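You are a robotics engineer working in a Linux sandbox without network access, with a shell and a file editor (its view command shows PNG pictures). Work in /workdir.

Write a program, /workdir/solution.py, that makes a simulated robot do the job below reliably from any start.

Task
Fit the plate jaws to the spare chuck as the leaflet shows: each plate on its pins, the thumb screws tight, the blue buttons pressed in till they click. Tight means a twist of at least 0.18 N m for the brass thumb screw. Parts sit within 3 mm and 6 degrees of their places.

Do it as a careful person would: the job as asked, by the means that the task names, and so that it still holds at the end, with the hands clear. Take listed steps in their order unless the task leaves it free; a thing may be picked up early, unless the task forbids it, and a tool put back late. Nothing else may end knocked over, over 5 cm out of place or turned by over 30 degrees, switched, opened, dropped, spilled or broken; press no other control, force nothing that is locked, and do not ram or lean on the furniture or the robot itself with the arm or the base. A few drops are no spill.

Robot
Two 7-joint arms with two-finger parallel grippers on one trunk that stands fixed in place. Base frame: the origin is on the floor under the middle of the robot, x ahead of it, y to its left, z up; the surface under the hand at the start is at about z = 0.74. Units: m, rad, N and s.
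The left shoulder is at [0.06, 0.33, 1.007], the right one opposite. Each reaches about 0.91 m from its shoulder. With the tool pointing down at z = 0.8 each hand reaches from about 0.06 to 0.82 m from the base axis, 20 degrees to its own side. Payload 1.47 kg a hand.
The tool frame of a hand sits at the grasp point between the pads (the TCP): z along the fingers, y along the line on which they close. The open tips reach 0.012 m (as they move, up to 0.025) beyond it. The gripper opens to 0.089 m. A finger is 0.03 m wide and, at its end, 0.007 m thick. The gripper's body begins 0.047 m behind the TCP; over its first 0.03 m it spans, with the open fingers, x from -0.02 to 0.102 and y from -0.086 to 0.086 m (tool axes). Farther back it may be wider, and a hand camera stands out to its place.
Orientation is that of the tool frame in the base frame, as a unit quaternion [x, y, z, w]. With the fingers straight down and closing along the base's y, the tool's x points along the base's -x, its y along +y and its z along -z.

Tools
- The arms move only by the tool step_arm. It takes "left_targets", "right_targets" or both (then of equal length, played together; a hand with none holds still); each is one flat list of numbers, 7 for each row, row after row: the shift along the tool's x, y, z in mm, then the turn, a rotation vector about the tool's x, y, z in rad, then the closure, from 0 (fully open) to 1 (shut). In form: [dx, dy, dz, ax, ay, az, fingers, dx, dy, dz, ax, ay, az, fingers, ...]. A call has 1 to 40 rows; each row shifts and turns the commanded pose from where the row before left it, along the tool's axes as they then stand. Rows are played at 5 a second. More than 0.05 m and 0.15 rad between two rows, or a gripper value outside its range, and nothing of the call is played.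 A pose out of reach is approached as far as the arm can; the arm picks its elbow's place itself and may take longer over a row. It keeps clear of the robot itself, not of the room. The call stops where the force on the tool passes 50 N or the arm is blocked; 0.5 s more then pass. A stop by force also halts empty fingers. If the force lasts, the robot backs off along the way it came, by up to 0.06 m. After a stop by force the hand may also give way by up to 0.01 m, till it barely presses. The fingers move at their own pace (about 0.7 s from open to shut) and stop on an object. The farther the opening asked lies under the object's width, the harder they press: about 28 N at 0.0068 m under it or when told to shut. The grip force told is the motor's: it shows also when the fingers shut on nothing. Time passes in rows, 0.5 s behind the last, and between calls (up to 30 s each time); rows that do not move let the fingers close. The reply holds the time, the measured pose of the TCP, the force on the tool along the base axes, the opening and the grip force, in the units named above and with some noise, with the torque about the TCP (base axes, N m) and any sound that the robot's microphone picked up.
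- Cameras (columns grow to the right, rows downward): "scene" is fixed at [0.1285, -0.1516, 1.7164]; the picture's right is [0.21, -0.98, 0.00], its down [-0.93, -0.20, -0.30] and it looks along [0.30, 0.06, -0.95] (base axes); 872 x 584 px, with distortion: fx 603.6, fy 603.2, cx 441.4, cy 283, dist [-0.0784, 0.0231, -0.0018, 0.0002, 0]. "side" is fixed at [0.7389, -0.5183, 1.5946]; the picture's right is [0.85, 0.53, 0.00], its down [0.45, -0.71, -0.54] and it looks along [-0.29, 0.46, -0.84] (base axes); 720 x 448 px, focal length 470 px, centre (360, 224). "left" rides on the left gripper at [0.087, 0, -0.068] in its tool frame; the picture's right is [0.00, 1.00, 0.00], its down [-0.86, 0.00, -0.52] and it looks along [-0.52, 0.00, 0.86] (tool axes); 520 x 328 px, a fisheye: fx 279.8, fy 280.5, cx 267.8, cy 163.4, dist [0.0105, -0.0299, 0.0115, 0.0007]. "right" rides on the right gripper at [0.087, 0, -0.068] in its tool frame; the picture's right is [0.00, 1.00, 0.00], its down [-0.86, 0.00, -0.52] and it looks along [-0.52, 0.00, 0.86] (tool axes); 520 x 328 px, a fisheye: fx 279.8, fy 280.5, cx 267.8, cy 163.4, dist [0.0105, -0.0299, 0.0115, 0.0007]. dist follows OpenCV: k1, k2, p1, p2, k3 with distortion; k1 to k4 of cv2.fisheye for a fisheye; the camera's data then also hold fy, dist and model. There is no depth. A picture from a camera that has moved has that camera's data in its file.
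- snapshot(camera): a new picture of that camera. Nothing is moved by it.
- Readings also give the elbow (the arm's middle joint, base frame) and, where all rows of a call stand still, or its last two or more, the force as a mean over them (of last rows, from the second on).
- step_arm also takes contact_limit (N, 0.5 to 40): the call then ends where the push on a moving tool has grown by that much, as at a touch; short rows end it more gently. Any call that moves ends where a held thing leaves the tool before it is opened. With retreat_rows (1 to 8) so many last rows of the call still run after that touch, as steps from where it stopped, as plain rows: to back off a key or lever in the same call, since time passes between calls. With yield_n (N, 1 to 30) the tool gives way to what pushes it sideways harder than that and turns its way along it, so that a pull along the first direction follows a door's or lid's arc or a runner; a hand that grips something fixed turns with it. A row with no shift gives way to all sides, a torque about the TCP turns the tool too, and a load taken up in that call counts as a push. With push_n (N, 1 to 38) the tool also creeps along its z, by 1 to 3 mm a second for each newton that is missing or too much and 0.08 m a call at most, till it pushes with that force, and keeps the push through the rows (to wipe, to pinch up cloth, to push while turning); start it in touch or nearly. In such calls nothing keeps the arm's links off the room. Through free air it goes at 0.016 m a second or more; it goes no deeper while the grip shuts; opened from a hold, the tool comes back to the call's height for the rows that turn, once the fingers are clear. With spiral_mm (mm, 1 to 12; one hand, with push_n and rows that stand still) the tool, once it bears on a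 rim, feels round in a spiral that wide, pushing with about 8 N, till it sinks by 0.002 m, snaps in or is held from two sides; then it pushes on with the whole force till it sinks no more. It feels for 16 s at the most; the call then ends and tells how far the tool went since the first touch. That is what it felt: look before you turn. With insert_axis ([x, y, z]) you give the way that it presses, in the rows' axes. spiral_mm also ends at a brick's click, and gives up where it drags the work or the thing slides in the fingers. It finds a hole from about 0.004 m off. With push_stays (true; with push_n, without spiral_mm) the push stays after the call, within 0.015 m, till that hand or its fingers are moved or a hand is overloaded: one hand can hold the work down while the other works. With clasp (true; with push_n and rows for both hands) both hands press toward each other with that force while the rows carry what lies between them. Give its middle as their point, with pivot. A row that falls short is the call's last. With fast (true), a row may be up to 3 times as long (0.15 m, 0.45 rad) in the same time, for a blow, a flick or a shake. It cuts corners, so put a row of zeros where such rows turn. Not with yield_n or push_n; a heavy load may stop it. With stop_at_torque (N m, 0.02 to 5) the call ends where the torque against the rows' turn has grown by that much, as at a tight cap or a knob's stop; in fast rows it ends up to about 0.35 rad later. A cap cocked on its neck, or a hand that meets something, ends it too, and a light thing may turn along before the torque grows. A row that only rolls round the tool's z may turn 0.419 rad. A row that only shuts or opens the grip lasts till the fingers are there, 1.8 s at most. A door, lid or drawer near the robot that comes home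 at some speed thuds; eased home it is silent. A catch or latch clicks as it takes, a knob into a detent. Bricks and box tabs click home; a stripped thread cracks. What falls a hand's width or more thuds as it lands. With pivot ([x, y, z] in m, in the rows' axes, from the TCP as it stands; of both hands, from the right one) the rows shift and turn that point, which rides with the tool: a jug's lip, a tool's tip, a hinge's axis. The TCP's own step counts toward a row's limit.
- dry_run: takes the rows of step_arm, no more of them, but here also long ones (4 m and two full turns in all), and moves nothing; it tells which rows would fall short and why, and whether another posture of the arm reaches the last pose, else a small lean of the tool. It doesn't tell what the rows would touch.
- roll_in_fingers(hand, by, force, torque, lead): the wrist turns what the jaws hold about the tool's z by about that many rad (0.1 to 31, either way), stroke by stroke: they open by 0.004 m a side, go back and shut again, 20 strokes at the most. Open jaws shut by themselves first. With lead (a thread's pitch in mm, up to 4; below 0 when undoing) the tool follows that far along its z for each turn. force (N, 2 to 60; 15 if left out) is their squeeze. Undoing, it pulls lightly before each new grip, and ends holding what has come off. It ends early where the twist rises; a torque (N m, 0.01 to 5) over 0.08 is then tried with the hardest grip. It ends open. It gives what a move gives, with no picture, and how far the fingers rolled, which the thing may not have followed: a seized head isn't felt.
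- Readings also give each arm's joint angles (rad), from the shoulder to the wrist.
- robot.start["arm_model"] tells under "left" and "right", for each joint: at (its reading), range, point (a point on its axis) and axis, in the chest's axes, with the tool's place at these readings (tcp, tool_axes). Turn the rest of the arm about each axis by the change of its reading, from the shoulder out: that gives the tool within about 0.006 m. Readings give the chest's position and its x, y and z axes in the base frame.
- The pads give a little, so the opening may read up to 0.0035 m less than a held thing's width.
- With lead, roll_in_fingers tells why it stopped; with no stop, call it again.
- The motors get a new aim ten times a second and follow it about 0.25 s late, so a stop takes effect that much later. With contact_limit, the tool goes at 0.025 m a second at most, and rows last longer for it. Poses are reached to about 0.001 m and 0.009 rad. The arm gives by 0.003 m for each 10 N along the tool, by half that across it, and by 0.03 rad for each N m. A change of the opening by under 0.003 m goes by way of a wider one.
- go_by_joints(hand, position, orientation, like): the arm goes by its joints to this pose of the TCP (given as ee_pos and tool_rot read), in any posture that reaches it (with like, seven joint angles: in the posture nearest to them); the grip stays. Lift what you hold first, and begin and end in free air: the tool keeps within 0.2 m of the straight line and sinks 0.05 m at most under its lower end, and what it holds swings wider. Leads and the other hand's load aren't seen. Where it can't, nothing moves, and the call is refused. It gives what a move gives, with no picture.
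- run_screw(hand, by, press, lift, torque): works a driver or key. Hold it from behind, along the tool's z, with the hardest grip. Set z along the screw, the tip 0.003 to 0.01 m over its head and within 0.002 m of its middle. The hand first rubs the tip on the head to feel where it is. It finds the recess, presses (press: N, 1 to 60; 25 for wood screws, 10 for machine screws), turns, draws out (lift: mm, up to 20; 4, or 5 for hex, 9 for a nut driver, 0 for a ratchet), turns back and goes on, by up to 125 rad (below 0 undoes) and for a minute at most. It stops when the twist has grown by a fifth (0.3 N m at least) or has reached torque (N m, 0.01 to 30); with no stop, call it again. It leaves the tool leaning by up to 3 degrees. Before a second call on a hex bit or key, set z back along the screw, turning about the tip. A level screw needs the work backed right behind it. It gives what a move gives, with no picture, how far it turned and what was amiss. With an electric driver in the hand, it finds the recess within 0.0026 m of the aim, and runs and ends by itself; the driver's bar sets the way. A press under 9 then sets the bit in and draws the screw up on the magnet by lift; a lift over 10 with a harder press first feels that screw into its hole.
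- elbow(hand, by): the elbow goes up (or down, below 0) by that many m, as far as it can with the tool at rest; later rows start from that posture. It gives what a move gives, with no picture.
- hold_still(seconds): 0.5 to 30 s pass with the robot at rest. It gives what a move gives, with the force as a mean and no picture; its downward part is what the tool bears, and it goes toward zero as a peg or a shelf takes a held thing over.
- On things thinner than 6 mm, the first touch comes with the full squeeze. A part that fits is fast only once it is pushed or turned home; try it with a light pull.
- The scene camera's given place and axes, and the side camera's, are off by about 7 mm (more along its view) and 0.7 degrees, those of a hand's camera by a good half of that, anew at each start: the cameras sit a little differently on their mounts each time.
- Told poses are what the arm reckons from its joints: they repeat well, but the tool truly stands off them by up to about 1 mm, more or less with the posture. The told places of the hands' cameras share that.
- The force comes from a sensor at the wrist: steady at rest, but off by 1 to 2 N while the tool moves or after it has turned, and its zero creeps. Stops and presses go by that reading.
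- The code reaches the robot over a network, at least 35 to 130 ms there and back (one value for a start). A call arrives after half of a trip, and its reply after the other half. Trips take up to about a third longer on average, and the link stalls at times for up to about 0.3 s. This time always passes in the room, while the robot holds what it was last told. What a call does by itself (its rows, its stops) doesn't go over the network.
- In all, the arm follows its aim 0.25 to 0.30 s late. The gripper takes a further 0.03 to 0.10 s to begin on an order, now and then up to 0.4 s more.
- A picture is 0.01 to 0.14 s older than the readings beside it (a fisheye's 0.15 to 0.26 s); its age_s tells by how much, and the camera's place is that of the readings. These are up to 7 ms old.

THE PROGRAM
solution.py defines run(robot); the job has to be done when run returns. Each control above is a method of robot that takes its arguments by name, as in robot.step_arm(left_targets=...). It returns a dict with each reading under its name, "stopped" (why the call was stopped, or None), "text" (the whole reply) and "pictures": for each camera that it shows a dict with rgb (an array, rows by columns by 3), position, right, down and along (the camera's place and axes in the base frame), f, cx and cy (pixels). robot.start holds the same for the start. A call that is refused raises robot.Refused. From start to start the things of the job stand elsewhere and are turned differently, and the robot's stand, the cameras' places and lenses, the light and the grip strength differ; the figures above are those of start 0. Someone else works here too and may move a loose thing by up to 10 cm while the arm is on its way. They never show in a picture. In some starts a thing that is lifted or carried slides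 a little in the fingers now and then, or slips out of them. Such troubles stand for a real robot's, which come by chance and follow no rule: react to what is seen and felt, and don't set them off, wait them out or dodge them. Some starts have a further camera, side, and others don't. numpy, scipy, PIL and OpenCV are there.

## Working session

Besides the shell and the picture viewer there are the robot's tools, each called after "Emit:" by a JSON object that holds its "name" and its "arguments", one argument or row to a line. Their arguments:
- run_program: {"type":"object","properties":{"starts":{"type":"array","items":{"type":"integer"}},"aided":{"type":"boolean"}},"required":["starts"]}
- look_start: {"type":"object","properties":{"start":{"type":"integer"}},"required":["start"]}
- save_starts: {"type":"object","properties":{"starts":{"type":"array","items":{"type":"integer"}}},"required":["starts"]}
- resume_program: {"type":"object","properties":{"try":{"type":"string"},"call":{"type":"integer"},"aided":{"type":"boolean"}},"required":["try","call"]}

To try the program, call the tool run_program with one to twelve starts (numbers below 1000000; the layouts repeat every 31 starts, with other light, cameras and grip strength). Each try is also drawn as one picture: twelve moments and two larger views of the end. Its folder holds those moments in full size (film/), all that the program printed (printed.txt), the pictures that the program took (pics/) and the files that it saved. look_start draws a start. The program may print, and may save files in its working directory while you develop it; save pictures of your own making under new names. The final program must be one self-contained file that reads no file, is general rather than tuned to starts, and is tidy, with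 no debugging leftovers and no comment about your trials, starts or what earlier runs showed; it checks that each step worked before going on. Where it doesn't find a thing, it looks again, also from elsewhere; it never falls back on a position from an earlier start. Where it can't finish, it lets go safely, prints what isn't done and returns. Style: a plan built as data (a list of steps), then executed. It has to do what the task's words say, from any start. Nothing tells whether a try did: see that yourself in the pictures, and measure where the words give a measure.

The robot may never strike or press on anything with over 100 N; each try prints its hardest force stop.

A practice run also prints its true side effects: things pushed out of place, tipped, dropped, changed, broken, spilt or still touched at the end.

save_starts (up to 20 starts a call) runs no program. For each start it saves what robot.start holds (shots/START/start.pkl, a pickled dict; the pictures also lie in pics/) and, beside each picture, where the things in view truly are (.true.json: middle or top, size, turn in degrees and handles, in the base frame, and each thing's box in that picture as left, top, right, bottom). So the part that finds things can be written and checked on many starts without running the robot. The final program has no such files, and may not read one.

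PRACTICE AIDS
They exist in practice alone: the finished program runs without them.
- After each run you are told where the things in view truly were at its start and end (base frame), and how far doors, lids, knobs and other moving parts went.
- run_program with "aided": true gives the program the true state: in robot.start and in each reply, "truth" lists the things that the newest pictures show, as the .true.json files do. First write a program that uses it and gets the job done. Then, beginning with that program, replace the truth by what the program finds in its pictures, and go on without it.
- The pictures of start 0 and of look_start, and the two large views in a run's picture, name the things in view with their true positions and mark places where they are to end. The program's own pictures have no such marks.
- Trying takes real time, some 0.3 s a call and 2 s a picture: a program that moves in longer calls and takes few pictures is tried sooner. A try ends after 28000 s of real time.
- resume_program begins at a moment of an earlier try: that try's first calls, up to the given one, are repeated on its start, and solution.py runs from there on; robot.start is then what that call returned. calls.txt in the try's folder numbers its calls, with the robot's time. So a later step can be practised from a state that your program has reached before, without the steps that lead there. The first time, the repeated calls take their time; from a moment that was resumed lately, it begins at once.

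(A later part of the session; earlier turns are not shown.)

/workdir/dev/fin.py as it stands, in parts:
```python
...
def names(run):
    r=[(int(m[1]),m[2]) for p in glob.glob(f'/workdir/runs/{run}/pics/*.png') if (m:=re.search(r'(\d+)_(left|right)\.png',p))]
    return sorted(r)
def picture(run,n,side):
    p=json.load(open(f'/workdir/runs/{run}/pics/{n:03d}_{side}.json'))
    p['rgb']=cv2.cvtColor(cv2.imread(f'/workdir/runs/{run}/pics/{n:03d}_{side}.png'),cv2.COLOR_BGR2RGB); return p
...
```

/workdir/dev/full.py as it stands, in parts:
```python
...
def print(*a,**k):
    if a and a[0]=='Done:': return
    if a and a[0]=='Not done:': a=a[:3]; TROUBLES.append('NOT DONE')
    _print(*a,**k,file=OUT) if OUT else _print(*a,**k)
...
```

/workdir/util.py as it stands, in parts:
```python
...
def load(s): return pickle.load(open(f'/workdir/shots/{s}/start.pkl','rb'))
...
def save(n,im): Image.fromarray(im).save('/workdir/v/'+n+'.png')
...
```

Emit:
{"name": "run_program", "arguments": {
  "starts": [1012,1013,1014,1015,1016,1017,1018,1019,1020,1021,1022,1023]
}}

```text
start 1012: the program ran to its end; ended at 1172 s after 576 calls; force stops 0; side effects: none; picture: runs/047_start1012/film.png
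truly, at the start (base frame, m): aluminium jaw plate middle [0.373, 0.273, 0.765], turned -90.0 degrees; aluminium jaw plate middle [0.521, 0.273, 0.765], turned -90.0 degrees; aluminium jaw plate middle [0.373, 0.18, 0.765], turned -90.0 degrees; aluminium jaw plate middle [0.521, 0.18, 0.765], turned -90.0 degrees; brass thumb screw middle [0.572, -0.035, 0.761], turned 140.0 degrees; brass thumb screw middle [0.638, -0.209, 0.757], turned 25.0 degrees; brass thumb screw middle [0.317, 0.121, 0.769], turned -124.0 degrees; brass thumb screw middle [0.489, -0.061, 0.769], turned -115.0 degrees; blue rubber button middle [0.335, -0.003, 0.765], turned -76.0 degrees; blue rubber button middle [0.44, -0.259, 0.749], turned -22.0 degrees; blue rubber button middle [0.276, -0.247, 0.753], turned 59.0 degrees; blue rubber button middle [0.278, -0.12, 0.753], turned 79.0 degrees; blue rubber button middle [0.587, -0.112, 0.765], turned 79.0 degrees; blue rubber button middle [0.275, -0.2, 0.753], turned -130.0 degrees; blue rubber button middle [0.566, 0.069, 0.765], turned 68.0 degrees; blue rubber button middle [0.276, 0.045, 0.749], turned -91.0 degrees
truly, at the end (base frame, m): aluminium jaw plate middle [0.503, 0.032, 0.817], turned -3.0 degrees; aluminium jaw plate middle [0.368, 0.039, 0.817], turned 177.0 degrees; aluminium jaw plate middle [0.432, -0.032, 0.817], turned -93.0 degrees; aluminium jaw plate middle [0.439, 0.102, 0.817], turned 86.0 degrees; brass thumb screw middle [0.489, 0.032, 0.822], turned 179.0 degrees; brass thumb screw middle [0.381, 0.038, 0.822], turned 37.0 degrees; brass thumb screw middle [0.438, 0.089, 0.822], turned 141.0 degrees; brass thumb screw middle [0.432, -0.019, 0.822], turned -161.0 degrees; blue rubber button middle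 [0.396, -0.038, 0.827], turned -76.0 degrees; blue rubber button middle [0.358, 0.003, 0.827], turned 27.0 degrees; blue rubber button middle [0.363, 0.075, 0.827], turned 29.0 degrees; blue rubber button middle [0.476, 0.107, 0.827], turned 109.0 degrees; blue rubber button middle [0.512, 0.067, 0.827], turned 124.0 degrees; blue rubber button middle [0.404, 0.112, 0.827], turned -115.0 degrees; blue rubber button middle [0.508, -0.005, 0.827], turned 128.0 degrees; blue rubber button middle [0.467, -0.042, 0.827], turned -101.0 degrees
Done: find the board
Done: find the plates, screws and buttons
Done: stand awkward screws and buttons in the racks
Done: set a plate on the pins of the right jaw
Done: set a plate on the pins of the left jaw
Done: set a plate on the pins of the far jaw
Done: set a plate on the pins of the near jaw
Done: set a thumb screw into the right plate
Done: set a thumb screw into the left plate
Done: set a thumb screw into the far plate
Done: set a thumb screw into the near plate
Done: run down the thumb screw of the right plate
Done: run down the thumb screw of the left plate
Done: run down the thumb screw of the far plate
Done: run down the thumb screw of the near plate
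Done: tighten the thumb screw of the right plate
Done: tighten the thumb screw of the left plate
Done: tighten the thumb screw of the far plate
Done: tighten the thumb screw of the near plate
Done: set button 1 into the far plate
Done: set button 2 into the far plate
Done: set button 1 into the right plate
Done: set button 2 into the right plate
Done: set button 1 into the left plate
Done: press button 1 of the left plate till it clicks
Done: set button 2 into the left plate
Done: press button 2 of the left plate till it clicks
Done: set button 1 into the near plate
set button 2 into the near plate: no button can be gripped where it lies
Done: set button 2 into the near plate
Done: look the work over
Done: take the hands clear

start 1013: the program ran to its end; ended at 1092 s after 551 calls; force stops 0; side effects: none; picture: runs/047_start1013/film.png
truly, at the start (base frame, m): aluminium jaw plate middle [0.373, 0.272, 0.765], turned -90.0 degrees; aluminium jaw plate middle [0.521, 0.272, 0.765], turned -90.0 degrees; aluminium jaw plate middle [0.373, 0.179, 0.765], turned -90.0 degrees; aluminium jaw plate middle [0.521, 0.179, 0.765], turned -90.0 degrees; brass thumb screw middle [0.284, 0.106, 0.757], turned -151.0 degrees; brass thumb screw middle [0.49, -0.266, 0.757], turned -98.0 degrees; brass thumb screw middle [0.372, -0.061, 0.769], turned 23.0 degrees; brass thumb screw middle [0.569, -0.001, 0.769], turned -142.0 degrees; blue rubber button middle [0.435, -0.067, 0.765], turned 73.0 degrees; blue rubber button middle [0.53, -0.231, 0.765], turned 152.0 degrees; blue rubber button middle [0.555, -0.046, 0.765], turned -165.0 degrees; blue rubber button middle [0.273, -0.071, 0.753], turned 157.0 degrees; blue rubber button middle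 [0.321, -0.059, 0.761], turned 2.0 degrees; blue rubber button middle [0.301, -0.03, 0.765], turned 49.0 degrees; blue rubber button middle [0.546, 0.121, 0.765], turned 16.0 degrees; blue rubber button middle [0.586, -0.086, 0.765], turned 81.0 degrees
truly, at the end (base frame, m): aluminium jaw plate middle [0.503, 0.028, 0.817], turned -6.0 degrees; aluminium jaw plate middle [0.369, 0.041, 0.817], turned 175.0 degrees; aluminium jaw plate middle [0.429, -0.032, 0.817], turned -96.0 degrees; aluminium jaw plate middle [0.442, 0.102, 0.817], turned 84.0 degrees; brass thumb screw middle [0.441, 0.088, 0.822], turned 151.0 degrees; brass thumb screw middle [0.43, -0.019, 0.822], turned -165.0 degrees; brass thumb screw middle [0.382, 0.04, 0.822], turned -19.0 degrees; brass thumb screw middle [0.489, 0.029, 0.822], turned -143.0 degrees; blue rubber button middle [0.464, -0.043, 0.827], turned -16.0 degrees; blue rubber button middle [0.358, 0.005, 0.827], turned 122.0 degrees; blue rubber button middle [0.507, -0.008, 0.827], turned -90.0 degrees; blue rubber button middle [0.478, 0.105, 0.827], turned 172.0 degrees; blue rubber button middle [0.364, 0.077, 0.827], turned -161.0 degrees; blue rubber button middle [0.393, -0.036, 0.827], turned 49.0 degrees; blue rubber button middle [0.514, 0.064, 0.827], turned 16.0 degrees; blue rubber button middle [0.407, 0.113, 0.827], turned 66.0 degrees
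Done: find the board
Done: find the plates, screws and buttons
Done: stand awkward screws and buttons in the racks
Done: set a plate on the pins of the right jaw
Done: set a plate on the pins of the left jaw
Done: set a plate on the pins of the far jaw
Done: set a plate on the pins of the near jaw
Done: set a thumb screw into the right plate
Done: set a thumb screw into the left plate
Done: set a thumb screw into the far plate
Done: set a thumb screw into the near plate
Done: run down the thumb screw of the right plate
Done: run down the thumb screw of the left plate
Done: run down the thumb screw of the far plate
Done: run down the thumb screw of the near plate
Done: tighten the thumb screw of the right plate
Done: tighten the thumb screw of the left plate
Done: tighten the thumb screw of the far plate
Done: tighten the thumb screw of the near plate
Done: set button 1 into the far plate
Done: press button 1 of the far plate till it clicks
Done: set button 2 into the far plate
Done: set button 1 into the right plate
Done: press button 1 of the right plate till it clicks
Done: set button 2 into the right plate
Done: set button 1 into the left plate
Done: set button 2 into the left plate
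Done: set button 1 into the near plate
Done: set button 2 into the near plate
Done: press button 2 of the near plate till it clicks
Done: look the work over
Done: take the hands clear

start 1014: the program ran to its end; ended at 1134 s after 592 calls; force stops 0; side effects: none; picture: runs/047_start1014/film.png
truly, at the start (base frame, m): aluminium jaw plate middle [0.323, 0.122, 0.765], turned -90.0 degrees; aluminium jaw plate middle [0.471, 0.123, 0.765], turned -90.0 degrees; aluminium jaw plate middle [0.323, 0.029, 0.765], turned -90.0 degrees; aluminium jaw plate middle [0.471, 0.03, 0.765], turned -90.0 degrees; brass thumb screw middle [0.539, -0.245, 0.769], turned 169.0 degrees; brass thumb screw middle [0.542, -0.143, 0.774], turned 136.0 degrees; brass thumb screw middle [0.388, -0.223, 0.769], turned -110.0 degrees; brass thumb screw middle [0.463, -0.388, 0.769], turned -137.0 degrees; blue rubber button middle [0.48, -0.085, 0.765], turned 91.0 degrees; blue rubber button middle [0.337, -0.25, 0.77], turned 106.0 degrees; blue rubber button middle [0.272, -0.163, 0.765], turned -9.0 degrees; blue rubber button middle [0.251, -0.21, 0.765], turned -144.0 degrees; blue rubber button middle [0.492, -0.047, 0.765], turned -13.0 degrees; blue rubber button middle [0.23, -0.305, 0.753], turned -102.0 degrees; blue rubber button middle [0.536, -0.353, 0.765], turned -80.0 degrees; blue rubber button middle [0.296, -0.049, 0.765], turned -90.0 degrees
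truly, at the end (base frame, m): aluminium jaw plate middle [0.453, -0.119, 0.817], turned -4.0 degrees; aluminium jaw plate middle [0.318, -0.111, 0.817], turned 177.0 degrees; aluminium jaw plate middle [0.381, -0.182, 0.817], turned -94.0 degrees; aluminium jaw plate middle [0.389, -0.048, 0.817], turned 87.0 degrees; brass thumb screw middle [0.389, -0.061, 0.822], turned 179.0 degrees; brass thumb screw middle [0.382, -0.169, 0.822], turned -177.0 degrees; brass thumb screw middle [0.439, -0.119, 0.822], turned -155.0 degrees; brass thumb screw middle [0.331, -0.112, 0.822], turned -72.0 degrees; blue rubber button middle [0.312, -0.075, 0.827], turned 179.0 degrees; blue rubber button middle [0.345, -0.187, 0.827], turned 106.0 degrees; blue rubber button middle [0.462, -0.084, 0.827], turned -6.0 degrees; blue rubber button middle [0.425, -0.043, 0.827], turned 111.0 degrees; blue rubber button middle [0.458, -0.156, 0.827], turned -58.0 degrees; blue rubber button middle [0.353, -0.039, 0.827], turned -147.0 degrees; blue rubber button middle [0.417, -0.192, 0.827], turned -64.0 degrees; blue rubber button middle [0.308, -0.147, 0.827], turned -141.0 degrees
Done: find the board
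Done: find the plates, screws and buttons
stand awkward screws and buttons in the racks: the right arm was stopped in row 10 (right hand): the held thing left the tool; the commanded pose is now the measured one
Done: stand awkward screws and buttons in the racks
Done: set a plate on the pins of the right jaw
Done: set a plate on the pins of the left jaw
Done: set a plate on the pins of the far jaw
Done: set a plate on the pins of the near jaw
Done: set a thumb screw into the right plate
Done: set a thumb screw into the left plate
Done: set a thumb screw into the far plate
Done: set a thumb screw into the near plate
Done: run down the thumb screw of the right plate
Done: run down the thumb screw of the left plate
Done: run down the thumb screw of the far plate
Done: run down the thumb screw of the near plate
Done: tighten the thumb screw of the right plate
Done: tighten the thumb screw of the left plate
Done: tighten the thumb screw of the far plate
Done: tighten the thumb screw of the near plate
Done: set button 1 into the far plate
Done: set button 2 into the far plate
Done: set button 1 into the right plate
Done: set button 2 into the right plate
Done: set button 1 into the left plate
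Done: set button 2 into the left plate
Done: press button 2 of the left plate till it clicks
set button 1 into the near plate: the right arm was stopped in row 12 (right hand): the held thing left the tool; the commanded pose is now the measured one
Done: set button 1 into the near plate
Done: set button 2 into the near plate
Done: look the work over
Done: take the hands clear

start 1015: the program ran to its end; ended at 913 s after 463 calls; force stops 0; side effects: none; picture: runs/047_start1015/film.png
truly, at the start (base frame, m): aluminium jaw plate middle [0.323, 0.273, 0.765], turned -90.0 degrees; aluminium jaw plate middle [0.471, 0.273, 0.765], turned -90.0 degrees; aluminium jaw plate middle [0.323, 0.18, 0.765], turned -90.0 degrees; aluminium jaw plate middle [0.471, 0.18, 0.765], turned -90.0 degrees; brass thumb screw middle [0.414, -0.072, 0.769], turned -58.0 degrees; brass thumb screw middle [0.23, 0.011, 0.757], turned 88.0 degrees; brass thumb screw middle [0.533, -0.125, 0.769], turned 147.0 degrees; brass thumb screw middle [0.383, -0.233, 0.769], turned 96.0 degrees; blue rubber button middle [0.481, 0.098, 0.765], turned 88.0 degrees; blue rubber button middle [0.226, -0.179, 0.753], turned -91.0 degrees; blue rubber button middle [0.47, -0.237, 0.765], turned 35.0 degrees; blue rubber button middle [0.506, -0.002, 0.765], turned -64.0 degrees; blue rubber button middle [0.247, -0.121, 0.765], turned 0.0 degrees; blue rubber button middle [0.278, -0.043, 0.765], turned 7.0 degrees; blue rubber button middle [0.58, -0.202, 0.753], turned 70.0 degrees; blue rubber button middle [0.32, -0.063, 0.765], turned -100.0 degrees
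truly, at the end (base frame, m): aluminium jaw plate middle [0.319, 0.039, 0.817], turned 177.0 degrees; aluminium jaw plate middle [0.453, 0.033, 0.817], turned -3.0 degrees; aluminium jaw plate middle [0.383, -0.032, 0.817], turned -93.0 degrees; aluminium jaw plate middle [0.389, 0.103, 0.817], turned 87.0 degrees; brass thumb screw middle [0.384, -0.019, 0.822], turned -135.0 degrees; brass thumb screw middle [0.389, 0.089, 0.822], turned 52.0 degrees; brass thumb screw middle [0.44, 0.033, 0.822], turned 156.0 degrees; brass thumb screw middle [0.332, 0.038, 0.822], turned 104.0 degrees; blue rubber button middle [0.463, 0.068, 0.827], turned 88.0 degrees; blue rubber button middle [0.353, 0.112, 0.827], turned -91.0 degrees; blue rubber button middle [0.313, 0.075, 0.827], turned 170.0 degrees; blue rubber button middle [0.459, -0.004, 0.827], turned -79.0 degrees; blue rubber button middle [0.425, 0.108, 0.827], turned 176.0 degrees; blue rubber button middle [0.419, -0.041, 0.827], turned -23.0 degrees; blue rubber button middle [0.31, 0.003, 0.827], turned 145.0 degrees; blue rubber button middle [0.347, -0.037, 0.827], turned -100.0 degrees
Done: find the board
Done: find the plates, screws and buttons
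Done: stand awkward screws and buttons in the racks
set a plate on the pins of the right jaw: the left arm was stopped in row 2 (left hand): the held thing left the tool; the commanded pose is now the measured one
Done: set a plate on the pins of the right jaw
Done: set a plate on the pins of the left jaw
Done: set a plate on the pins of the far jaw
Done: set a plate on the pins of the near jaw
Done: set a thumb screw into the right plate
Done: set a thumb screw into the left plate
Done: set a thumb screw into the far plate
Done: set a thumb screw into the near plate
Done: run down the thumb screw of the right plate
Done: run down the thumb screw of the left plate
Done: run down the thumb screw of the far plate
Done: run down the thumb screw of the near plate
Done: tighten the thumb screw of the right plate
Done: tighten the thumb screw of the left plate
Done: tighten the thumb screw of the far plate
Done: tighten the thumb screw of the near plate
Done: set button 1 into the far plate
Done: set button 2 into the far plate
Done: set button 1 into the right plate
Done: set button 2 into the right plate
Done: set button 1 into the left plate
Done: set button 2 into the left plate
Done: set button 1 into the near plate
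Done: press button 1 of the near plate till it clicks
Done: set button 2 into the near plate
Done: look the work over
Done: take the hands clear

start 1016: the program ran to its end; ended at 1053 s after 527 calls; force stops 0; side effects: none; picture: runs/047_start1016/film.png
truly, at the start (base frame, m): aluminium jaw plate middle [0.373, 0.223, 0.765], turned -90.0 degrees; aluminium jaw plate middle [0.521, 0.223, 0.765], turned -90.0 degrees; aluminium jaw plate middle [0.373, 0.13, 0.765], turned -90.0 degrees; aluminium jaw plate middle [0.521, 0.13, 0.765], turned -90.0 degrees; brass thumb screw middle [0.453, -0.117, 0.769], turned -156.0 degrees; brass thumb screw middle [0.574, 0.042, 0.769], turned -92.0 degrees; brass thumb screw middle [0.291, -0.241, 0.757], turned -1.0 degrees; brass thumb screw middle [0.509, -0.273, 0.769], turned 49.0 degrees; blue rubber button middle [0.548, -0.03, 0.765], turned -39.0 degrees; blue rubber button middle [0.559, -0.118, 0.765], turned 115.0 degrees; blue rubber button middle [0.328, -0.09, 0.765], turned -159.0 degrees; blue rubber button middle [0.281, -0.28, 0.753], turned -108.0 degrees; blue rubber button middle [0.273, -0.167, 0.749], turned -128.0 degrees; blue rubber button middle [0.365, -0.29, 0.765], turned 163.0 degrees; blue rubber button middle [0.303, -0.019, 0.765], turned 137.0 degrees; blue rubber button middle [0.586, -0.275, 0.765], turned 55.0 degrees
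truly, at the end (base frame, m): aluminium jaw plate middle [0.502, -0.022, 0.817], turned -6.0 degrees; aluminium jaw plate middle [0.369, -0.007, 0.817], turned 174.0 degrees; aluminium jaw plate middle [0.428, -0.081, 0.817], turned -97.0 degrees; aluminium jaw plate middle [0.443, 0.052, 0.817], turned 83.0 degrees; brass thumb screw middle [0.441, 0.039, 0.822], turned 116.0 degrees; brass thumb screw middle [0.429, -0.068, 0.822], turned -95.0 degrees; brass thumb screw middle [0.382, -0.008, 0.822], turned 14.0 degrees; brass thumb screw middle [0.489, -0.021, 0.822], turned -53.0 degrees; blue rubber button middle [0.506, -0.059, 0.827], turned -54.0 degrees; blue rubber button middle [0.514, 0.013, 0.827], turned 55.0 degrees; blue rubber button middle [0.391, -0.085, 0.827], turned -174.0 degrees; blue rubber button middle [0.357, -0.042, 0.827], turned -63.0 degrees; blue rubber button middle [0.408, 0.064, 0.827], turned -61.0 degrees; blue rubber button middle [0.365, 0.03, 0.827], turned -32.0 degrees; blue rubber button middle [0.48, 0.056, 0.827], turned 167.0 degrees; blue rubber button middle [0.463, -0.093, 0.827], turned 57.0 degrees
Done: find the board
Done: find the plates, screws and buttons
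Done: stand awkward screws and buttons in the racks
Done: set a plate on the pins of the right jaw
Done: set a plate on the pins of the left jaw
Done: set a plate on the pins of the far jaw
Done: set a plate on the pins of the near jaw
Done: set a thumb screw into the right plate
Done: set a thumb screw into the left plate
Done: set a thumb screw into the far plate
Done: set a thumb screw into the near plate
Done: run down the thumb screw of the right plate
Done: run down the thumb screw of the left plate
Done: run down the thumb screw of the far plate
Done: run down the thumb screw of the near plate
Done: tighten the thumb screw of the right plate
Done: tighten the thumb screw of the left plate
Done: tighten the thumb screw of the far plate
Done: tighten the thumb screw of the near plate
Done: set button 1 into the far plate
Done: set button 2 into the far plate
Done: press button 2 of the far plate till it clicks
Done: set button 1 into the right plate
Done: set button 2 into the right plate
Done: set button 1 into the left plate
Done: set button 2 into the left plate
Done: set button 1 into the near plate
Done: set button 2 into the near plate
Done: look the work over
Done: take the hands clear

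start 1017: the program ran to its end; ended at 1001 s after 502 calls; force stops 0; side effects: none; picture: runs/047_start1017/film.png
truly, at the start (base frame, m): aluminium jaw plate middle [0.423, 0.223, 0.765], turned -90.0 degrees; aluminium jaw plate middle [0.571, 0.223, 0.765], turned -90.0 degrees; aluminium jaw plate middle [0.423, 0.13, 0.765], turned -90.0 degrees; aluminium jaw plate middle [0.571, 0.13, 0.765], turned -90.0 degrees; brass thumb screw middle [0.383, -0.313, 0.753], turned 0.0 degrees; brass thumb screw middle [0.633, -0.013, 0.769], turned 125.0 degrees; brass thumb screw middle [0.637, -0.185, 0.769], turned 14.0 degrees; brass thumb screw middle [0.36, -0.084, 0.769], turned 23.0 degrees; blue rubber button middle [0.328, 0.1, 0.753], turned 100.0 degrees; blue rubber button middle [0.584, -0.06, 0.765], turned -81.0 degrees; blue rubber button middle [0.621, -0.11, 0.765], turned -51.0 degrees; blue rubber button middle [0.331, -0.199, 0.753], turned -35.0 degrees; blue rubber button middle [0.326, -0.015, 0.753], turned 17.0 degrees; blue rubber button middle [0.632, -0.279, 0.765], turned -5.0 degrees; blue rubber button middle [0.532, -0.107, 0.765], turned 92.0 degrees; blue rubber button middle [0.543, -0.274, 0.765], turned -18.0 degrees
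truly, at the end (base frame, m): aluminium jaw plate middle [0.552, -0.017, 0.817], turned -2.0 degrees; aluminium jaw plate middle [0.418, -0.013, 0.817], turned 178.0 degrees; aluminium jaw plate middle [0.483, -0.082, 0.817], turned -92.0 degrees; aluminium jaw plate middle [0.487, 0.052, 0.817], turned 88.0 degrees; brass thumb screw middle [0.483, -0.069, 0.822], turned -127.0 degrees; brass thumb screw middle [0.487, 0.039, 0.822], turned 139.0 degrees; brass thumb screw middle [0.431, -0.014, 0.822], turned 27.0 degrees; brass thumb screw middle [0.539, -0.017, 0.822], turned -23.0 degrees; blue rubber button middle [0.523, 0.058, 0.827], turned 132.0 degrees; blue rubber button middle [0.561, 0.018, 0.827], turned -66.0 degrees; blue rubber button middle [0.559, -0.054, 0.827], turned 24.0 degrees; blue rubber button middle [0.451, 0.061, 0.827], turned -20.0 degrees; blue rubber button middle [0.447, -0.089, 0.827], turned -133.0 degrees; blue rubber button middle [0.412, 0.023, 0.827], turned 86.0 degrees; blue rubber button middle [0.519, -0.091, 0.827], turned 93.0 degrees; blue rubber button middle [0.409, -0.049, 0.827], turned -52.0 degrees
Done: find the board
Done: find the plates, screws and buttons
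Done: stand awkward screws and buttons in the racks
Done: set a plate on the pins of the right jaw
Done: set a plate on the pins of the left jaw
Done: set a plate on the pins of the far jaw
Done: set a plate on the pins of the near jaw
Done: set a thumb screw into the right plate
Done: set a thumb screw into the left plate
Done: set a thumb screw into the far plate
Done: set a thumb screw into the near plate
Done: run down the thumb screw of the right plate
Done: run down the thumb screw of the left plate
Done: run down the thumb screw of the far plate
Done: run down the thumb screw of the near plate
Done: tighten the thumb screw of the right plate
Done: tighten the thumb screw of the left plate
Done: tighten the thumb screw of the far plate
Done: tighten the thumb screw of the near plate
Done: set button 1 into the far plate
Done: set button 2 into the far plate
Done: set button 1 into the right plate
Done: set button 2 into the right plate
Done: set button 1 into the left plate
Done: press button 1 of the left plate till it clicks
Done: set button 2 into the left plate
Done: set button 1 into the near plate
Done: press button 1 of the near plate till it clicks
Done: set button 2 into the near plate
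Done: look the work over
Done: take the hands clear

start 1018: the program ran to its end; ended at 1234 s after 610 calls; force stops 0; side effects: none; picture: runs/047_start1018/film.png
truly, at the start (base frame, m): aluminium jaw plate middle [0.473, 0.273, 0.765], turned -90.0 degrees; aluminium jaw plate middle [0.621, 0.273, 0.765], turned -90.0 degrees; aluminium jaw plate middle [0.473, 0.18, 0.765], turned -90.0 degrees; aluminium jaw plate middle [0.621, 0.18, 0.765], turned -90.0 degrees; brass thumb screw middle [0.405, -0.063, 0.769], turned 77.0 degrees; brass thumb screw middle [0.631, -0.03, 0.769], turned 7.0 degrees; brass thumb screw middle [0.417, 0.07, 0.769], turned 116.0 degrees; brass thumb screw middle [0.653, -0.185, 0.774], turned -90.0 degrees; blue rubber button middle [0.672, 0.119, 0.765], turned -81.0 degrees; blue rubber button middle [0.424, -0.256, 0.753], turned -56.0 degrees; blue rubber button middle [0.67, -0.041, 0.765], turned -172.0 degrees; blue rubber button middle [0.656, 0.027, 0.765], turned -134.0 degrees; blue rubber button middle [0.382, -0.152, 0.75], turned 87.0 degrees; blue rubber button middle [0.509, -0.061, 0.765], turned -2.0 degrees; blue rubber button middle [0.554, -0.267, 0.753], turned 172.0 degrees; blue rubber button middle [0.38, -0.001, 0.753], turned -114.0 degrees
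truly, at the end (base frame, m): aluminium jaw plate middle [0.602, 0.032, 0.817], turned -3.0 degrees; aluminium jaw plate middle [0.468, 0.038, 0.817], turned 177.0 degrees; aluminium jaw plate middle [0.532, -0.032, 0.817], turned -93.0 degrees; aluminium jaw plate middle [0.538, 0.102, 0.817], turned 87.0 degrees; brass thumb screw middle [0.589, 0.032, 0.822], turned 24.0 degrees; brass thumb screw middle [0.532, -0.019, 0.822], turned 24.0 degrees; brass thumb screw middle [0.537, 0.089, 0.822], turned 144.0 degrees; brass thumb screw middle [0.481, 0.037, 0.822], turned -96.0 degrees; blue rubber button middle [0.611, 0.067, 0.827], turned -37.0 degrees; blue rubber button middle [0.462, 0.075, 0.827], turned -86.0 degrees; blue rubber button middle [0.574, 0.108, 0.827], turned -127.0 degrees; blue rubber button middle [0.608, -0.004, 0.827], turned -149.0 degrees; blue rubber button middle [0.567, -0.041, 0.827], turned 154.0 degrees; blue rubber button middle [0.495, -0.038, 0.827], turned -48.0 degrees; blue rubber button middle [0.488, 0.066, 0.831], turned -94.0 degrees; blue rubber button middle [0.502, 0.111, 0.827], turned 171.0 degrees
Done: find the board
Done: find the plates, screws and buttons
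Done: stand awkward screws and buttons in the racks
Done: set a plate on the pins of the right jaw
Done: set a plate on the pins of the left jaw
Done: set a plate on the pins of the far jaw
Done: set a plate on the pins of the near jaw
Done: set a thumb screw into the right plate
Done: set a thumb screw into the left plate
Done: set a thumb screw into the far plate
Done: set a thumb screw into the near plate
Done: run down the thumb screw of the right plate
Done: run down the thumb screw of the left plate
Done: run down the thumb screw of the far plate
Done: run down the thumb screw of the near plate
Done: tighten the thumb screw of the right plate
Done: tighten the thumb screw of the left plate
Done: tighten the thumb screw of the far plate
Done: tighten the thumb screw of the near plate
Done: set button 1 into the far plate
Done: set button 2 into the far plate
Done: set button 1 into the right plate
Done: press button 1 of the right plate till it clicks
Done: set button 2 into the right plate
Done: set button 1 into the left plate
Done: set button 2 into the left plate
set button 1 into the near plate: the button does not show where it should be
set button 1 into the near plate: the button does not show where it should be
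Done: set button 1 into the near plate
set button 2 into the near plate: no button can be gripped where it lies
set button 2 into the near plate: no button can be gripped where it lies
set button 2 into the near plate: no button can be gripped where it lies
set button 2 into the near plate: no button can be gripped where it lies
set button 2 into the near plate: no button can be gripped where it lies
set button 2 into the near plate: no button can be gripped where it lies
set button 2 into the near plate: no button can be gripped where it lies
set button 2 into the near plate: no button can be gripped where it lies
Not done:
  set button 2 into the near plate
  press button 2 of the near plate till it clicks
  look the work over
  take the hands clear

start 1019: the program ran to its end; ended at 1070 s after 525 calls; force stops 0; side effects: none; picture: runs/047_start1019/film.png
truly, at the start (base frame, m): aluminium jaw plate middle [0.473, 0.273, 0.765], turned -90.0 degrees; aluminium jaw plate middle [0.621, 0.273, 0.765], turned -90.0 degrees; aluminium jaw plate middle [0.473, 0.18, 0.765], turned -90.0 degrees; aluminium jaw plate middle [0.621, 0.18, 0.765], turned -90.0 degrees; brass thumb screw middle [0.39, 0.057, 0.757], turned 170.0 degrees; brass thumb screw middle [0.43, -0.042, 0.769], turned 149.0 degrees; brass thumb screw middle [0.639, -0.301, 0.757], turned -74.0 degrees; brass thumb screw middle [0.676, 0.037, 0.769], turned -79.0 degrees; blue rubber button middle [0.716, -0.207, 0.753], turned 76.0 degrees; blue rubber button middle [0.383, -0.158, 0.753], turned -67.0 degrees; blue rubber button middle [0.527, -0.059, 0.765], turned -62.0 degrees; blue rubber button middle [0.566, -0.241, 0.765], turned 34.0 degrees; blue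 rubber button middle [0.375, -0.023, 0.753], turned -106.0 degrees; blue rubber button middle [0.413, -0.263, 0.749], turned 1.0 degrees; blue rubber button middle [0.396, -0.207, 0.765], turned -112.0 degrees; blue rubber button middle [0.44, 0.093, 0.765], turned 154.0 degrees
truly, at the end (base frame, m): aluminium jaw plate middle [0.602, 0.034, 0.817], turned -1.0 degrees; aluminium jaw plate middle [0.467, 0.037, 0.817], turned 179.0 degrees; aluminium jaw plate middle [0.533, -0.032, 0.817], turned -91.0 degrees; aluminium jaw plate middle [0.536, 0.102, 0.817], turned 89.0 degrees; brass thumb screw middle [0.589, 0.034, 0.822], turned 137.0 degrees; brass thumb screw middle [0.534, -0.019, 0.822], turned 97.0 degrees; brass thumb screw middle [0.481, 0.036, 0.822], turned -157.0 degrees; brass thumb screw middle [0.536, 0.089, 0.822], turned -64.0 degrees; blue rubber button middle [0.459, 0.001, 0.827], turned 1.0 degrees; blue rubber button middle [0.572, 0.109, 0.827], turned 98.0 degrees; blue rubber button middle [0.609, -0.002, 0.827], turned -75.0 degrees; blue rubber button middle [0.461, 0.073, 0.827], turned -176.0 degrees; blue rubber button middle [0.497, -0.039, 0.827], turned -91.0 degrees; blue rubber button middle [0.569, -0.041, 0.827], turned -63.0 degrees; blue rubber button middle [0.5, 0.11, 0.827], turned -97.0 degrees; blue rubber button middle [0.61, 0.07, 0.827], turned 95.0 degrees
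Done: find the board
Done: find the plates, screws and buttons
Done: stand awkward screws and buttons in the racks
Done: set a plate on the pins of the right jaw
Done: set a plate on the pins of the left jaw
Done: set a plate on the pins of the far jaw
Done: set a plate on the pins of the near jaw
Done: set a thumb screw into the right plate
Done: set a thumb screw into the left plate
Done: set a thumb screw into the far plate
Done: set a thumb screw into the near plate
Done: run down the thumb screw of the right plate
Done: run down the thumb screw of the left plate
Done: run down the thumb screw of the far plate
Done: run down the thumb screw of the near plate
Done: tighten the thumb screw of the right plate
Done: tighten the thumb screw of the left plate
Done: tighten the thumb screw of the far plate
Done: tighten the thumb screw of the near plate
Done: set button 1 into the far plate
Done: set button 2 into the far plate
Done: set button 1 into the right plate
Done: set button 2 into the right plate
Done: set button 1 into the left plate
Done: set button 2 into the left plate
Done: press button 2 of the left plate till it clicks
Done: set button 1 into the near plate
Done: press button 1 of the near plate till it clicks
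Done: set button 2 into the near plate
Done: look the work over
Done: take the hands clear

start 1020: the program ran to its end; ended at 953 s after 477 calls; force stops 0; side effects: none; picture: runs/047_start1020/film.png
truly, at the start (base frame, m): aluminium jaw plate middle [0.423, 0.272, 0.765], turned -90.0 degrees; aluminium jaw plate middle [0.571, 0.272, 0.765], turned -90.0 degrees; aluminium jaw plate middle [0.423, 0.179, 0.765], turned -90.0 degrees; aluminium jaw plate middle [0.571, 0.179, 0.765], turned -90.0 degrees; brass thumb screw middle [0.331, -0.124, 0.757], turned -79.0 degrees; brass thumb screw middle [0.539, -0.237, 0.769], turned -114.0 degrees; brass thumb screw middle [0.633, -0.018, 0.769], turned -37.0 degrees; brass thumb screw middle [0.643, -0.139, 0.774], turned 147.0 degrees; blue rubber button middle [0.378, -0.01, 0.765], turned -175.0 degrees; blue rubber button middle [0.36, -0.256, 0.753], turned 13.0 degrees; blue rubber button middle [0.372, -0.049, 0.765], turned -38.0 degrees; blue rubber button middle [0.45, -0.237, 0.765], turned -87.0 degrees; blue rubber button middle [0.442, -0.061, 0.765], turned 124.0 degrees; blue rubber button middle [0.368, 0.031, 0.765], turned 160.0 degrees; blue rubber button middle [0.588, -0.025, 0.765], turned -150.0 degrees; blue rubber button middle [0.59, 0.064, 0.765], turned -126.0 degrees
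truly, at the end (base frame, m): aluminium jaw plate middle [0.551, 0.031, 0.817], turned -3.0 degrees; aluminium jaw plate middle [0.418, 0.038, 0.817], turned 177.0 degrees; aluminium jaw plate middle [0.481, -0.033, 0.817], turned -93.0 degrees; aluminium jaw plate middle [0.487, 0.102, 0.817], turned 87.0 degrees; brass thumb screw middle [0.538, 0.032, 0.822], turned -111.0 degrees; brass thumb screw middle [0.43, 0.037, 0.822], turned -166.0 degrees; brass thumb screw middle [0.487, 0.088, 0.822], turned -21.0 degrees; brass thumb screw middle [0.482, -0.02, 0.822], turned 117.0 degrees; blue rubber button middle [0.445, -0.038, 0.827], turned -145.0 degrees; blue rubber button middle [0.408, 0.002, 0.827], turned 28.0 degrees; blue rubber button middle [0.524, 0.107, 0.827], turned -38.0 degrees; blue rubber button middle [0.412, 0.074, 0.827], turned -88.0 degrees; blue rubber button middle [0.517, -0.042, 0.827], turned 64.0 degrees; blue rubber button middle [0.561, 0.066, 0.827], turned 40.0 degrees; blue rubber button middle [0.557, -0.006, 0.827], turned -148.0 degrees; blue rubber button middle [0.452, 0.111, 0.827], turned -140.0 degrees
Done: find the board
Done: find the plates, screws and buttons
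Done: stand awkward screws and buttons in the racks
Done: set a plate on the pins of the right jaw
Done: set a plate on the pins of the left jaw
Done: set a plate on the pins of the far jaw
Done: set a plate on the pins of the near jaw
Done: set a thumb screw into the right plate
Done: set a thumb screw into the left plate
Done: set a thumb screw into the far plate
Done: set a thumb screw into the near plate
Done: run down the thumb screw of the right plate
Done: run down the thumb screw of the left plate
Done: run down the thumb screw of the far plate
Done: run down the thumb screw of the near plate
Done: tighten the thumb screw of the right plate
Done: tighten the thumb screw of the left plate
Done: tighten the thumb screw of the far plate
Done: tighten the thumb screw of the near plate
Done: set button 1 into the far plate
Done: press button 1 of the far plate till it clicks
Done: set button 2 into the far plate
Done: set button 1 into the right plate
Done: press button 1 of the right plate till it clicks
Done: set button 2 into the right plate
Done: set button 1 into the left plate
Done: set button 2 into the left plate
Done: press button 2 of the left plate till it clicks
Done: set button 1 into the near plate
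Done: press button 1 of the near plate till it clicks
Done: set button 2 into the near plate
Done: press button 2 of the near plate till it clicks
Done: look the work over
Done: take the hands clear

start 1021: the program ran to its end; ended at 1164 s after 580 calls; force stops 0; side effects: none; picture: runs/047_start1021/film.png
truly, at the start (base frame, m): aluminium jaw plate middle [0.423, 0.123, 0.765], turned -90.0 degrees; aluminium jaw plate middle [0.571, 0.123, 0.765], turned -90.0 degrees; aluminium jaw plate middle [0.423, 0.03, 0.765], turned -90.0 degrees; aluminium jaw plate middle [0.571, 0.03, 0.765], turned -90.0 degrees; brass thumb screw middle [0.593, -0.117, 0.769], turned 24.0 degrees; brass thumb screw middle [0.501, -0.215, 0.769], turned -46.0 degrees; brass thumb screw middle [0.6, -0.183, 0.769], turned -12.0 degrees; brass thumb screw middle [0.639, -0.269, 0.769], turned 28.0 degrees; blue rubber button middle [0.6, -0.075, 0.765], turned -81.0 degrees; blue rubber button middle [0.347, -0.227, 0.765], turned -116.0 degrees; blue rubber button middle [0.394, -0.416, 0.749], turned -5.0 degrees; blue rubber button middle [0.368, -0.078, 0.765], turned 163.0 degrees; blue rubber button middle [0.379, -0.147, 0.765], turned 23.0 degrees; blue rubber button middle [0.335, -0.184, 0.753], turned -4.0 degrees; blue rubber button middle [0.539, -0.413, 0.749], turned 3.0 degrees; blue rubber button middle [0.441, -0.025, 0.765], turned 81.0 degrees
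truly, at the end (base frame, m): aluminium jaw plate middle [0.417, -0.114, 0.817], turned 178.0 degrees; aluminium jaw plate middle [0.552, -0.118, 0.817], turned -2.0 degrees; aluminium jaw plate middle [0.482, -0.183, 0.817], turned -92.0 degrees; aluminium jaw plate middle [0.486, -0.049, 0.817], turned 88.0 degrees; brass thumb screw middle [0.483, -0.17, 0.822], turned 54.0 degrees; brass thumb screw middle [0.539, -0.118, 0.822], turned -6.0 degrees; brass thumb screw middle [0.486, -0.062, 0.822], turned -17.0 degrees; brass thumb screw middle [0.431, -0.114, 0.822], turned 28.0 degrees; blue rubber button middle [0.558, -0.154, 0.827], turned -126.0 degrees; blue rubber button middle [0.446, -0.19, 0.827], turned -101.0 degrees; blue rubber button middle [0.561, -0.082, 0.827], turned -114.0 degrees; blue rubber button middle [0.409, -0.149, 0.827], turned 128.0 degrees; blue rubber button middle [0.518, -0.192, 0.827], turned 5.0 degrees; blue rubber button middle [0.523, -0.043, 0.827], turned 26.0 degrees; blue rubber button middle [0.451, -0.04, 0.827], turned -41.0 degrees; blue rubber button middle [0.411, -0.077, 0.827], turned 50.0 degrees
Done: find the board
Done: find the plates, screws and buttons
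Done: stand awkward screws and buttons in the racks
Done: set a plate on the pins of the right jaw
Done: set a plate on the pins of the left jaw
Done: set a plate on the pins of the far jaw
Done: set a plate on the pins of the near jaw
Done: set a thumb screw into the right plate
Done: set a thumb screw into the left plate
Done: set a thumb screw into the far plate
Done: set a thumb screw into the near plate
Done: run down the thumb screw of the right plate
Done: run down the thumb screw of the left plate
Done: run down the thumb screw of the far plate
Done: run down the thumb screw of the near plate
Done: tighten the thumb screw of the right plate
Done: tighten the thumb screw of the left plate
Done: tighten the thumb screw of the far plate
Done: tighten the thumb screw of the near plate
Done: set button 1 into the far plate
set button 2 into the far plate: the button does not show where it should be
Done: set button 2 into the far plate
Done: set button 1 into the right plate
Done: press button 1 of the right plate till it clicks
Done: set button 2 into the right plate
Done: press button 2 of the right plate till it clicks
Done: set button 1 into the left plate
Done: set button 2 into the left plate
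Done: set button 1 into the near plate
Done: press button 1 of the near plate till it clicks
Done: set button 2 into the near plate
Done: look the work over
Done: take the hands clear

start 1022: the program ran to its end; ended at 955 s after 467 calls; force stops 0; side effects: none; picture: runs/047_start1022/film.png
truly, at the start (base frame, m): aluminium jaw plate middle [0.373, 0.273, 0.765], turned -90.0 degrees; aluminium jaw plate middle [0.521, 0.273, 0.765], turned -90.0 degrees; aluminium jaw plate middle [0.373, 0.18, 0.765], turned -90.0 degrees; aluminium jaw plate middle [0.521, 0.18, 0.765], turned -90.0 degrees; brass thumb screw middle [0.305, 0.09, 0.769], turned -155.0 degrees; brass thumb screw middle [0.588, -0.151, 0.769], turned -57.0 degrees; brass thumb screw middle [0.321, -0.022, 0.769], turned -28.0 degrees; brass thumb screw middle [0.502, -0.071, 0.769], turned -154.0 degrees; blue rubber button middle [0.558, 0.109, 0.765], turned -6.0 degrees; blue rubber button middle [0.583, -0.054, 0.765], turned -58.0 degrees; blue rubber button middle [0.272, -0.078, 0.753], turned 90.0 degrees; blue rubber button middle [0.281, -0.236, 0.753], turned 170.0 degrees; blue rubber button middle [0.585, 0.003, 0.765], turned -41.0 degrees; blue rubber button middle [0.274, -0.117, 0.753], turned 176.0 degrees; blue rubber button middle [0.635, -0.223, 0.753], turned 27.0 degrees; blue rubber button middle [0.413, -0.24, 0.765], turned 169.0 degrees
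truly, at the end (base frame, m): aluminium jaw plate middle [0.502, 0.033, 0.817], turned -2.0 degrees; aluminium jaw plate middle [0.367, 0.036, 0.817], turned 178.0 degrees; aluminium jaw plate middle [0.433, -0.033, 0.817], turned -92.0 degrees; aluminium jaw plate middle [0.437, 0.101, 0.817], turned 88.0 degrees; brass thumb screw middle [0.437, 0.088, 0.822], turned -155.0 degrees; brass thumb screw middle [0.381, 0.036, 0.822], turned -73.0 degrees; brass thumb screw middle [0.489, 0.033, 0.822], turned -67.0 degrees; brass thumb screw middle [0.433, -0.019, 0.822], turned 97.0 degrees; blue rubber button middle [0.359, 0.0, 0.827], turned -152.0 degrees; blue rubber button middle [0.511, 0.068, 0.827], turned -133.0 degrees; blue rubber button middle [0.397, -0.039, 0.827], turned 166.0 degrees; blue rubber button middle [0.401, 0.11, 0.827], turned -175.0 degrees; blue rubber button middle [0.509, -0.003, 0.827], turned 124.0 degrees; blue rubber button middle [0.473, 0.108, 0.827], turned -168.0 degrees; blue rubber button middle [0.361, 0.072, 0.827], turned 86.0 degrees; blue rubber button middle [0.469, -0.042, 0.827], turned -176.0 degrees
Done: find the board
Done: find the plates, screws and buttons
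Done: stand awkward screws and buttons in the racks
Done: set a plate on the pins of the right jaw
Done: set a plate on the pins of the left jaw
Done: set a plate on the pins of the far jaw
Done: set a plate on the pins of the near jaw
Done: set a thumb screw into the right plate
Done: set a thumb screw into the left plate
Done: set a thumb screw into the far plate
Done: set a thumb screw into the near plate
Done: run down the thumb screw of the right plate
Done: run down the thumb screw of the left plate
Done: run down the thumb screw of the far plate
Done: run down the thumb screw of the near plate
Done: tighten the thumb screw of the right plate
Done: tighten the thumb screw of the left plate
Done: tighten the thumb screw of the far plate
Done: tighten the thumb screw of the near plate
Done: set button 1 into the far plate
set button 2 into the far plate: the button does not show where it should be
Done: set button 2 into the far plate
Done: press button 2 of the far plate till it clicks
Done: set button 1 into the right plate
Done: set button 2 into the right plate
Done: press button 2 of the right plate till it clicks
Done: set button 1 into the left plate
Done: press button 1 of the left plate till it clicks
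Done: set button 2 into the left plate
Done: set button 1 into the near plate
Done: press button 1 of the near plate till it clicks
Done: set button 2 into the near plate
Done: look the work over
Done: take the hands clear

start 1023: the program ran to its end; ended at 1393 s after 661 calls; force stops 0; side effects: none; picture: runs/047_start1023/film.png
truly, at the start (base frame, m): aluminium jaw plate middle [0.423, 0.123, 0.765], turned -90.0 degrees; aluminium jaw plate middle [0.571, 0.123, 0.765], turned -90.0 degrees; aluminium jaw plate middle [0.423, 0.03, 0.765], turned -90.0 degrees; aluminium jaw plate middle [0.571, 0.03, 0.765], turned -90.0 degrees; brass thumb screw middle [0.633, -0.307, 0.769], turned 20.0 degrees; brass thumb screw middle [0.533, -0.419, 0.757], turned -9.0 degrees; brass thumb screw middle [0.629, -0.217, 0.761], turned 10.0 degrees; brass thumb screw middle [0.391, -0.1, 0.769], turned 16.0 degrees; blue rubber button middle [0.396, -0.418, 0.753], turned -109.0 degrees; blue rubber button middle [0.326, -0.124, 0.749], turned -88.0 degrees; blue rubber button middle [0.474, -0.394, 0.765], turned 41.0 degrees; blue rubber button middle [0.327, -0.351, 0.749], turned 83.0 degrees; blue rubber button middle [0.581, -0.223, 0.765], turned 161.0 degrees; blue rubber button middle [0.619, -0.166, 0.765], turned 134.0 degrees; blue rubber button middle [0.323, -0.248, 0.753], turned -6.0 degrees; blue rubber button middle [0.327, -0.202, 0.749], turned 87.0 degrees
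truly, at the end (base frame, m): aluminium jaw plate middle [0.553, -0.115, 0.817], turned -1.0 degrees; aluminium jaw plate middle [0.418, -0.115, 0.817], turned 179.0 degrees; aluminium jaw plate middle [0.486, -0.048, 0.817], turned 89.0 degrees; aluminium jaw plate middle [0.485, -0.183, 0.817], turned -91.0 degrees; brass thumb screw middle [0.539, -0.116, 0.822], turned 12.0 degrees; brass thumb screw middle [0.486, -0.061, 0.822], turned 99.0 degrees; brass thumb screw middle [0.485, -0.169, 0.822], turned 154.0 degrees; brass thumb screw middle [0.431, -0.115, 0.822], turned 1.0 degrees; blue rubber button middle [0.411, -0.078, 0.827], turned -95.0 degrees; blue rubber button middle [0.521, -0.191, 0.827], turned 109.0 degrees; blue rubber button middle [0.41, -0.15, 0.827], turned -169.0 degrees; blue rubber button middle [0.522, -0.041, 0.827], turned -143.0 degrees; blue rubber button middle [0.56, -0.08, 0.827], turned 100.0 degrees; blue rubber button middle [0.56, -0.152, 0.827], turned 104.0 degrees; blue rubber button middle [0.45, -0.04, 0.827], turned -6.0 degrees; blue rubber button middle [0.449, -0.19, 0.827], turned -147.0 degrees
Done: find the board
Done: find the plates, screws and buttons
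Done: stand awkward screws and buttons in the racks
Done: set a plate on the pins of the right jaw
Done: set a plate on the pins of the left jaw
Done: set a plate on the pins of the far jaw
Done: set a plate on the pins of the near jaw
Done: set a thumb screw into the right plate
Done: set a thumb screw into the left plate
Done: set a thumb screw into the far plate
Done: set a thumb screw into the near plate
Done: run down the thumb screw of the right plate
Done: run down the thumb screw of the left plate
Done: run down the thumb screw of the far plate
Done: run down the thumb screw of the near plate
Done: tighten the thumb screw of the right plate
Done: tighten the thumb screw of the left plate
Done: tighten the thumb screw of the far plate
Done: tighten the thumb screw of the near plate
Done: set button 1 into the far plate
Done: set button 2 into the far plate
Done: press button 2 of the far plate till it clicks
Done: set button 1 into the right plate
Done: set button 2 into the right plate
Done: set button 1 into the left plate
Done: press button 1 of the left plate till it clicks
Done: set button 2 into the left plate
Done: set button 1 into the near plate
Done: press button 1 of the near plate till it clicks
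Done: set button 2 into the near plate
Done: look the work over
Done: take the hands clear
```

```bash
cd /workdir/dev && cat > tl.py <<'EOF'
from fin import *
run,a,b=sys.argv[1],int(sys.argv[2]),int(sys.argv[3])
N=[x for x in names(run) if x[0]>0]
C=[l.split() for l in open(f'/workdir/runs/{run}/calls.txt')]; S=[c for c in C if c[3]=='snapshot']
for x,c in zip(N,S):
    if a<=int(c[0])<=b:
        p=json.load(open(f'/workdir/runs/{run}/pics/{x[0]:03d}_{x[1]}.json'))
        e=np.array(p['position']); print('%d%s c%s (%d,%d,%d)'%(x[0],x[1][0],c[0],*(e*1e3)),end=' | ')
EOF
cat > pm.py <<'EOF'
from fin import *
run=sys.argv[1]; k=int(sys.argv[2]); D=dict(names(run)); ims=[]
for n in map(int,sys.argv[3:]):
    i=picture(run,n,D[n])['rgb'].copy(); cv2.putText(i,str(n),(5,15),0,0.5,(255,0,0),1); ims.append(i)
while len(ims)%k: ims.append(ims[0]*0)
save('a',np.vstack([np.hstack(ims[j:j+k]) for j in range(0,len(ims),k)]))
EOF
python tl.py 047_start1018 480 700
```

```text
533r c484 (477,203,970) | 536r c486 (526,-180,912) | 541r c491 (488,168,949) | 548r c498 (481,168,967) | 550r c500 (463,153,992) | 552r c502 (541,73,991) | 554r c504 (462,-3,992) | 557r c507 (583,33,1010) | 559r c509 (527,144,975) | 565r c514 (527,144,975) | 567r c516 (461,152,992) | 569r c518 (540,72,991) | 571r c520 (461,-4,991) | 574r c523 (583,33,1010) | 576r c525 (497,-256,896) | 581r c530 (525,37,948) | 587r c536 (525,36,971) | 590r c539 (583,33,1009) | 593r c541 (452,158,992) | 595r c543 (529,80,991) | 597r c545 (451,1,991) | 600r c548 (583,35,1010) | 602r c550 (451,150,992) | 604r c552 (530,71,991) | 606r c554 (451,-6,992) | 609r c557 (583,33,1011) | 611r c559 (451,142,992) | 613r c561 (529,63,992) | 615r c563 (450,-14,992) | 619r c566 (582,33,1010) | 621r c568 (450,134,992) | 623r c570 (529,55,991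) | 625r c572 (449,-22,992) | 628r c575 (583,33,1010) | 630r c577 (449,126,992) | 632r c579 (528,47,991) | 634r c581 (449,-30,992) | 637r c584 (582,33,1010) | 639r c586 (450,117,992) | 641r c588 (527,40,991) | 643r c590 (449,-39,991) | 647r c593 (584,33,1010) | 649r c595 (449,109,992) | 651r c597 (527,31,991) | 653r c599 (449,-47,992) | 656r c602 (583,33,1010) | 658r c604 (449,101,991) | 660r c606 (527,22,991) | 662r c608 (448,-55,991) | 
```

```bash
cd /workdir/dev && python pm.py 047_start1018 3 541 548 550 552 559 565 569 590 656; sed -n 484,540p ../runs/047_start1018/calls.txt | awk '{printf "%s %s %s | ", $1,$2,substr($4,1,4)} END {print ""}'
```

```text
484 958.7 snap | 485 962.9 step | 486 962.9 snap | 487 965.9 step | 488 966.9 step | 489 968.7 step | 490 972.3 step | 491 972.4 snap | 492 973.6 step | 493 975.2 step | 494 992.3 step | 495 993.5 step | 496 994.5 step | 497 996.1 step | 498 996.1 snap | 499 997.6 step | 500 997.6 snap | 501 1001.3 step | 502 1001.4 snap | 503 1005.0 step | 504 1005.1 snap | 505 1006.4 step | 506 1010.0 step | 507 1010.1 snap | 508 1013.0 step | 509 1013.1 snap | 510 1015.9 step | 511 1016.9 step | 512 1017.8 step | 513 1019.4 step | 514 1019.5 snap | 515 1022.3 step | 516 1022.4 snap | 517 1026.0 step | 518 1026.1 snap | 519 1029.8 step | 520 1029.8 snap | 521 1031.1 step | 522 1034.7 step | 523 1034.8 snap | 524 1041.5 step | 525 1041.6 snap | 526 1044.4 step | 527 1045.3 step | 528 1046.9 step | 529 1051.4 step | 530 1051.4 snap | 531 1052.6 step | 532 1053.8 step | 533 1057.5 step | 534 1058.4 step | 535 1060.0 step | 536 1060.1 snap | 537 1066.1 step | 538 1068.1 step | 539 1068.2 snap | 540 1072.3 step | 
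```

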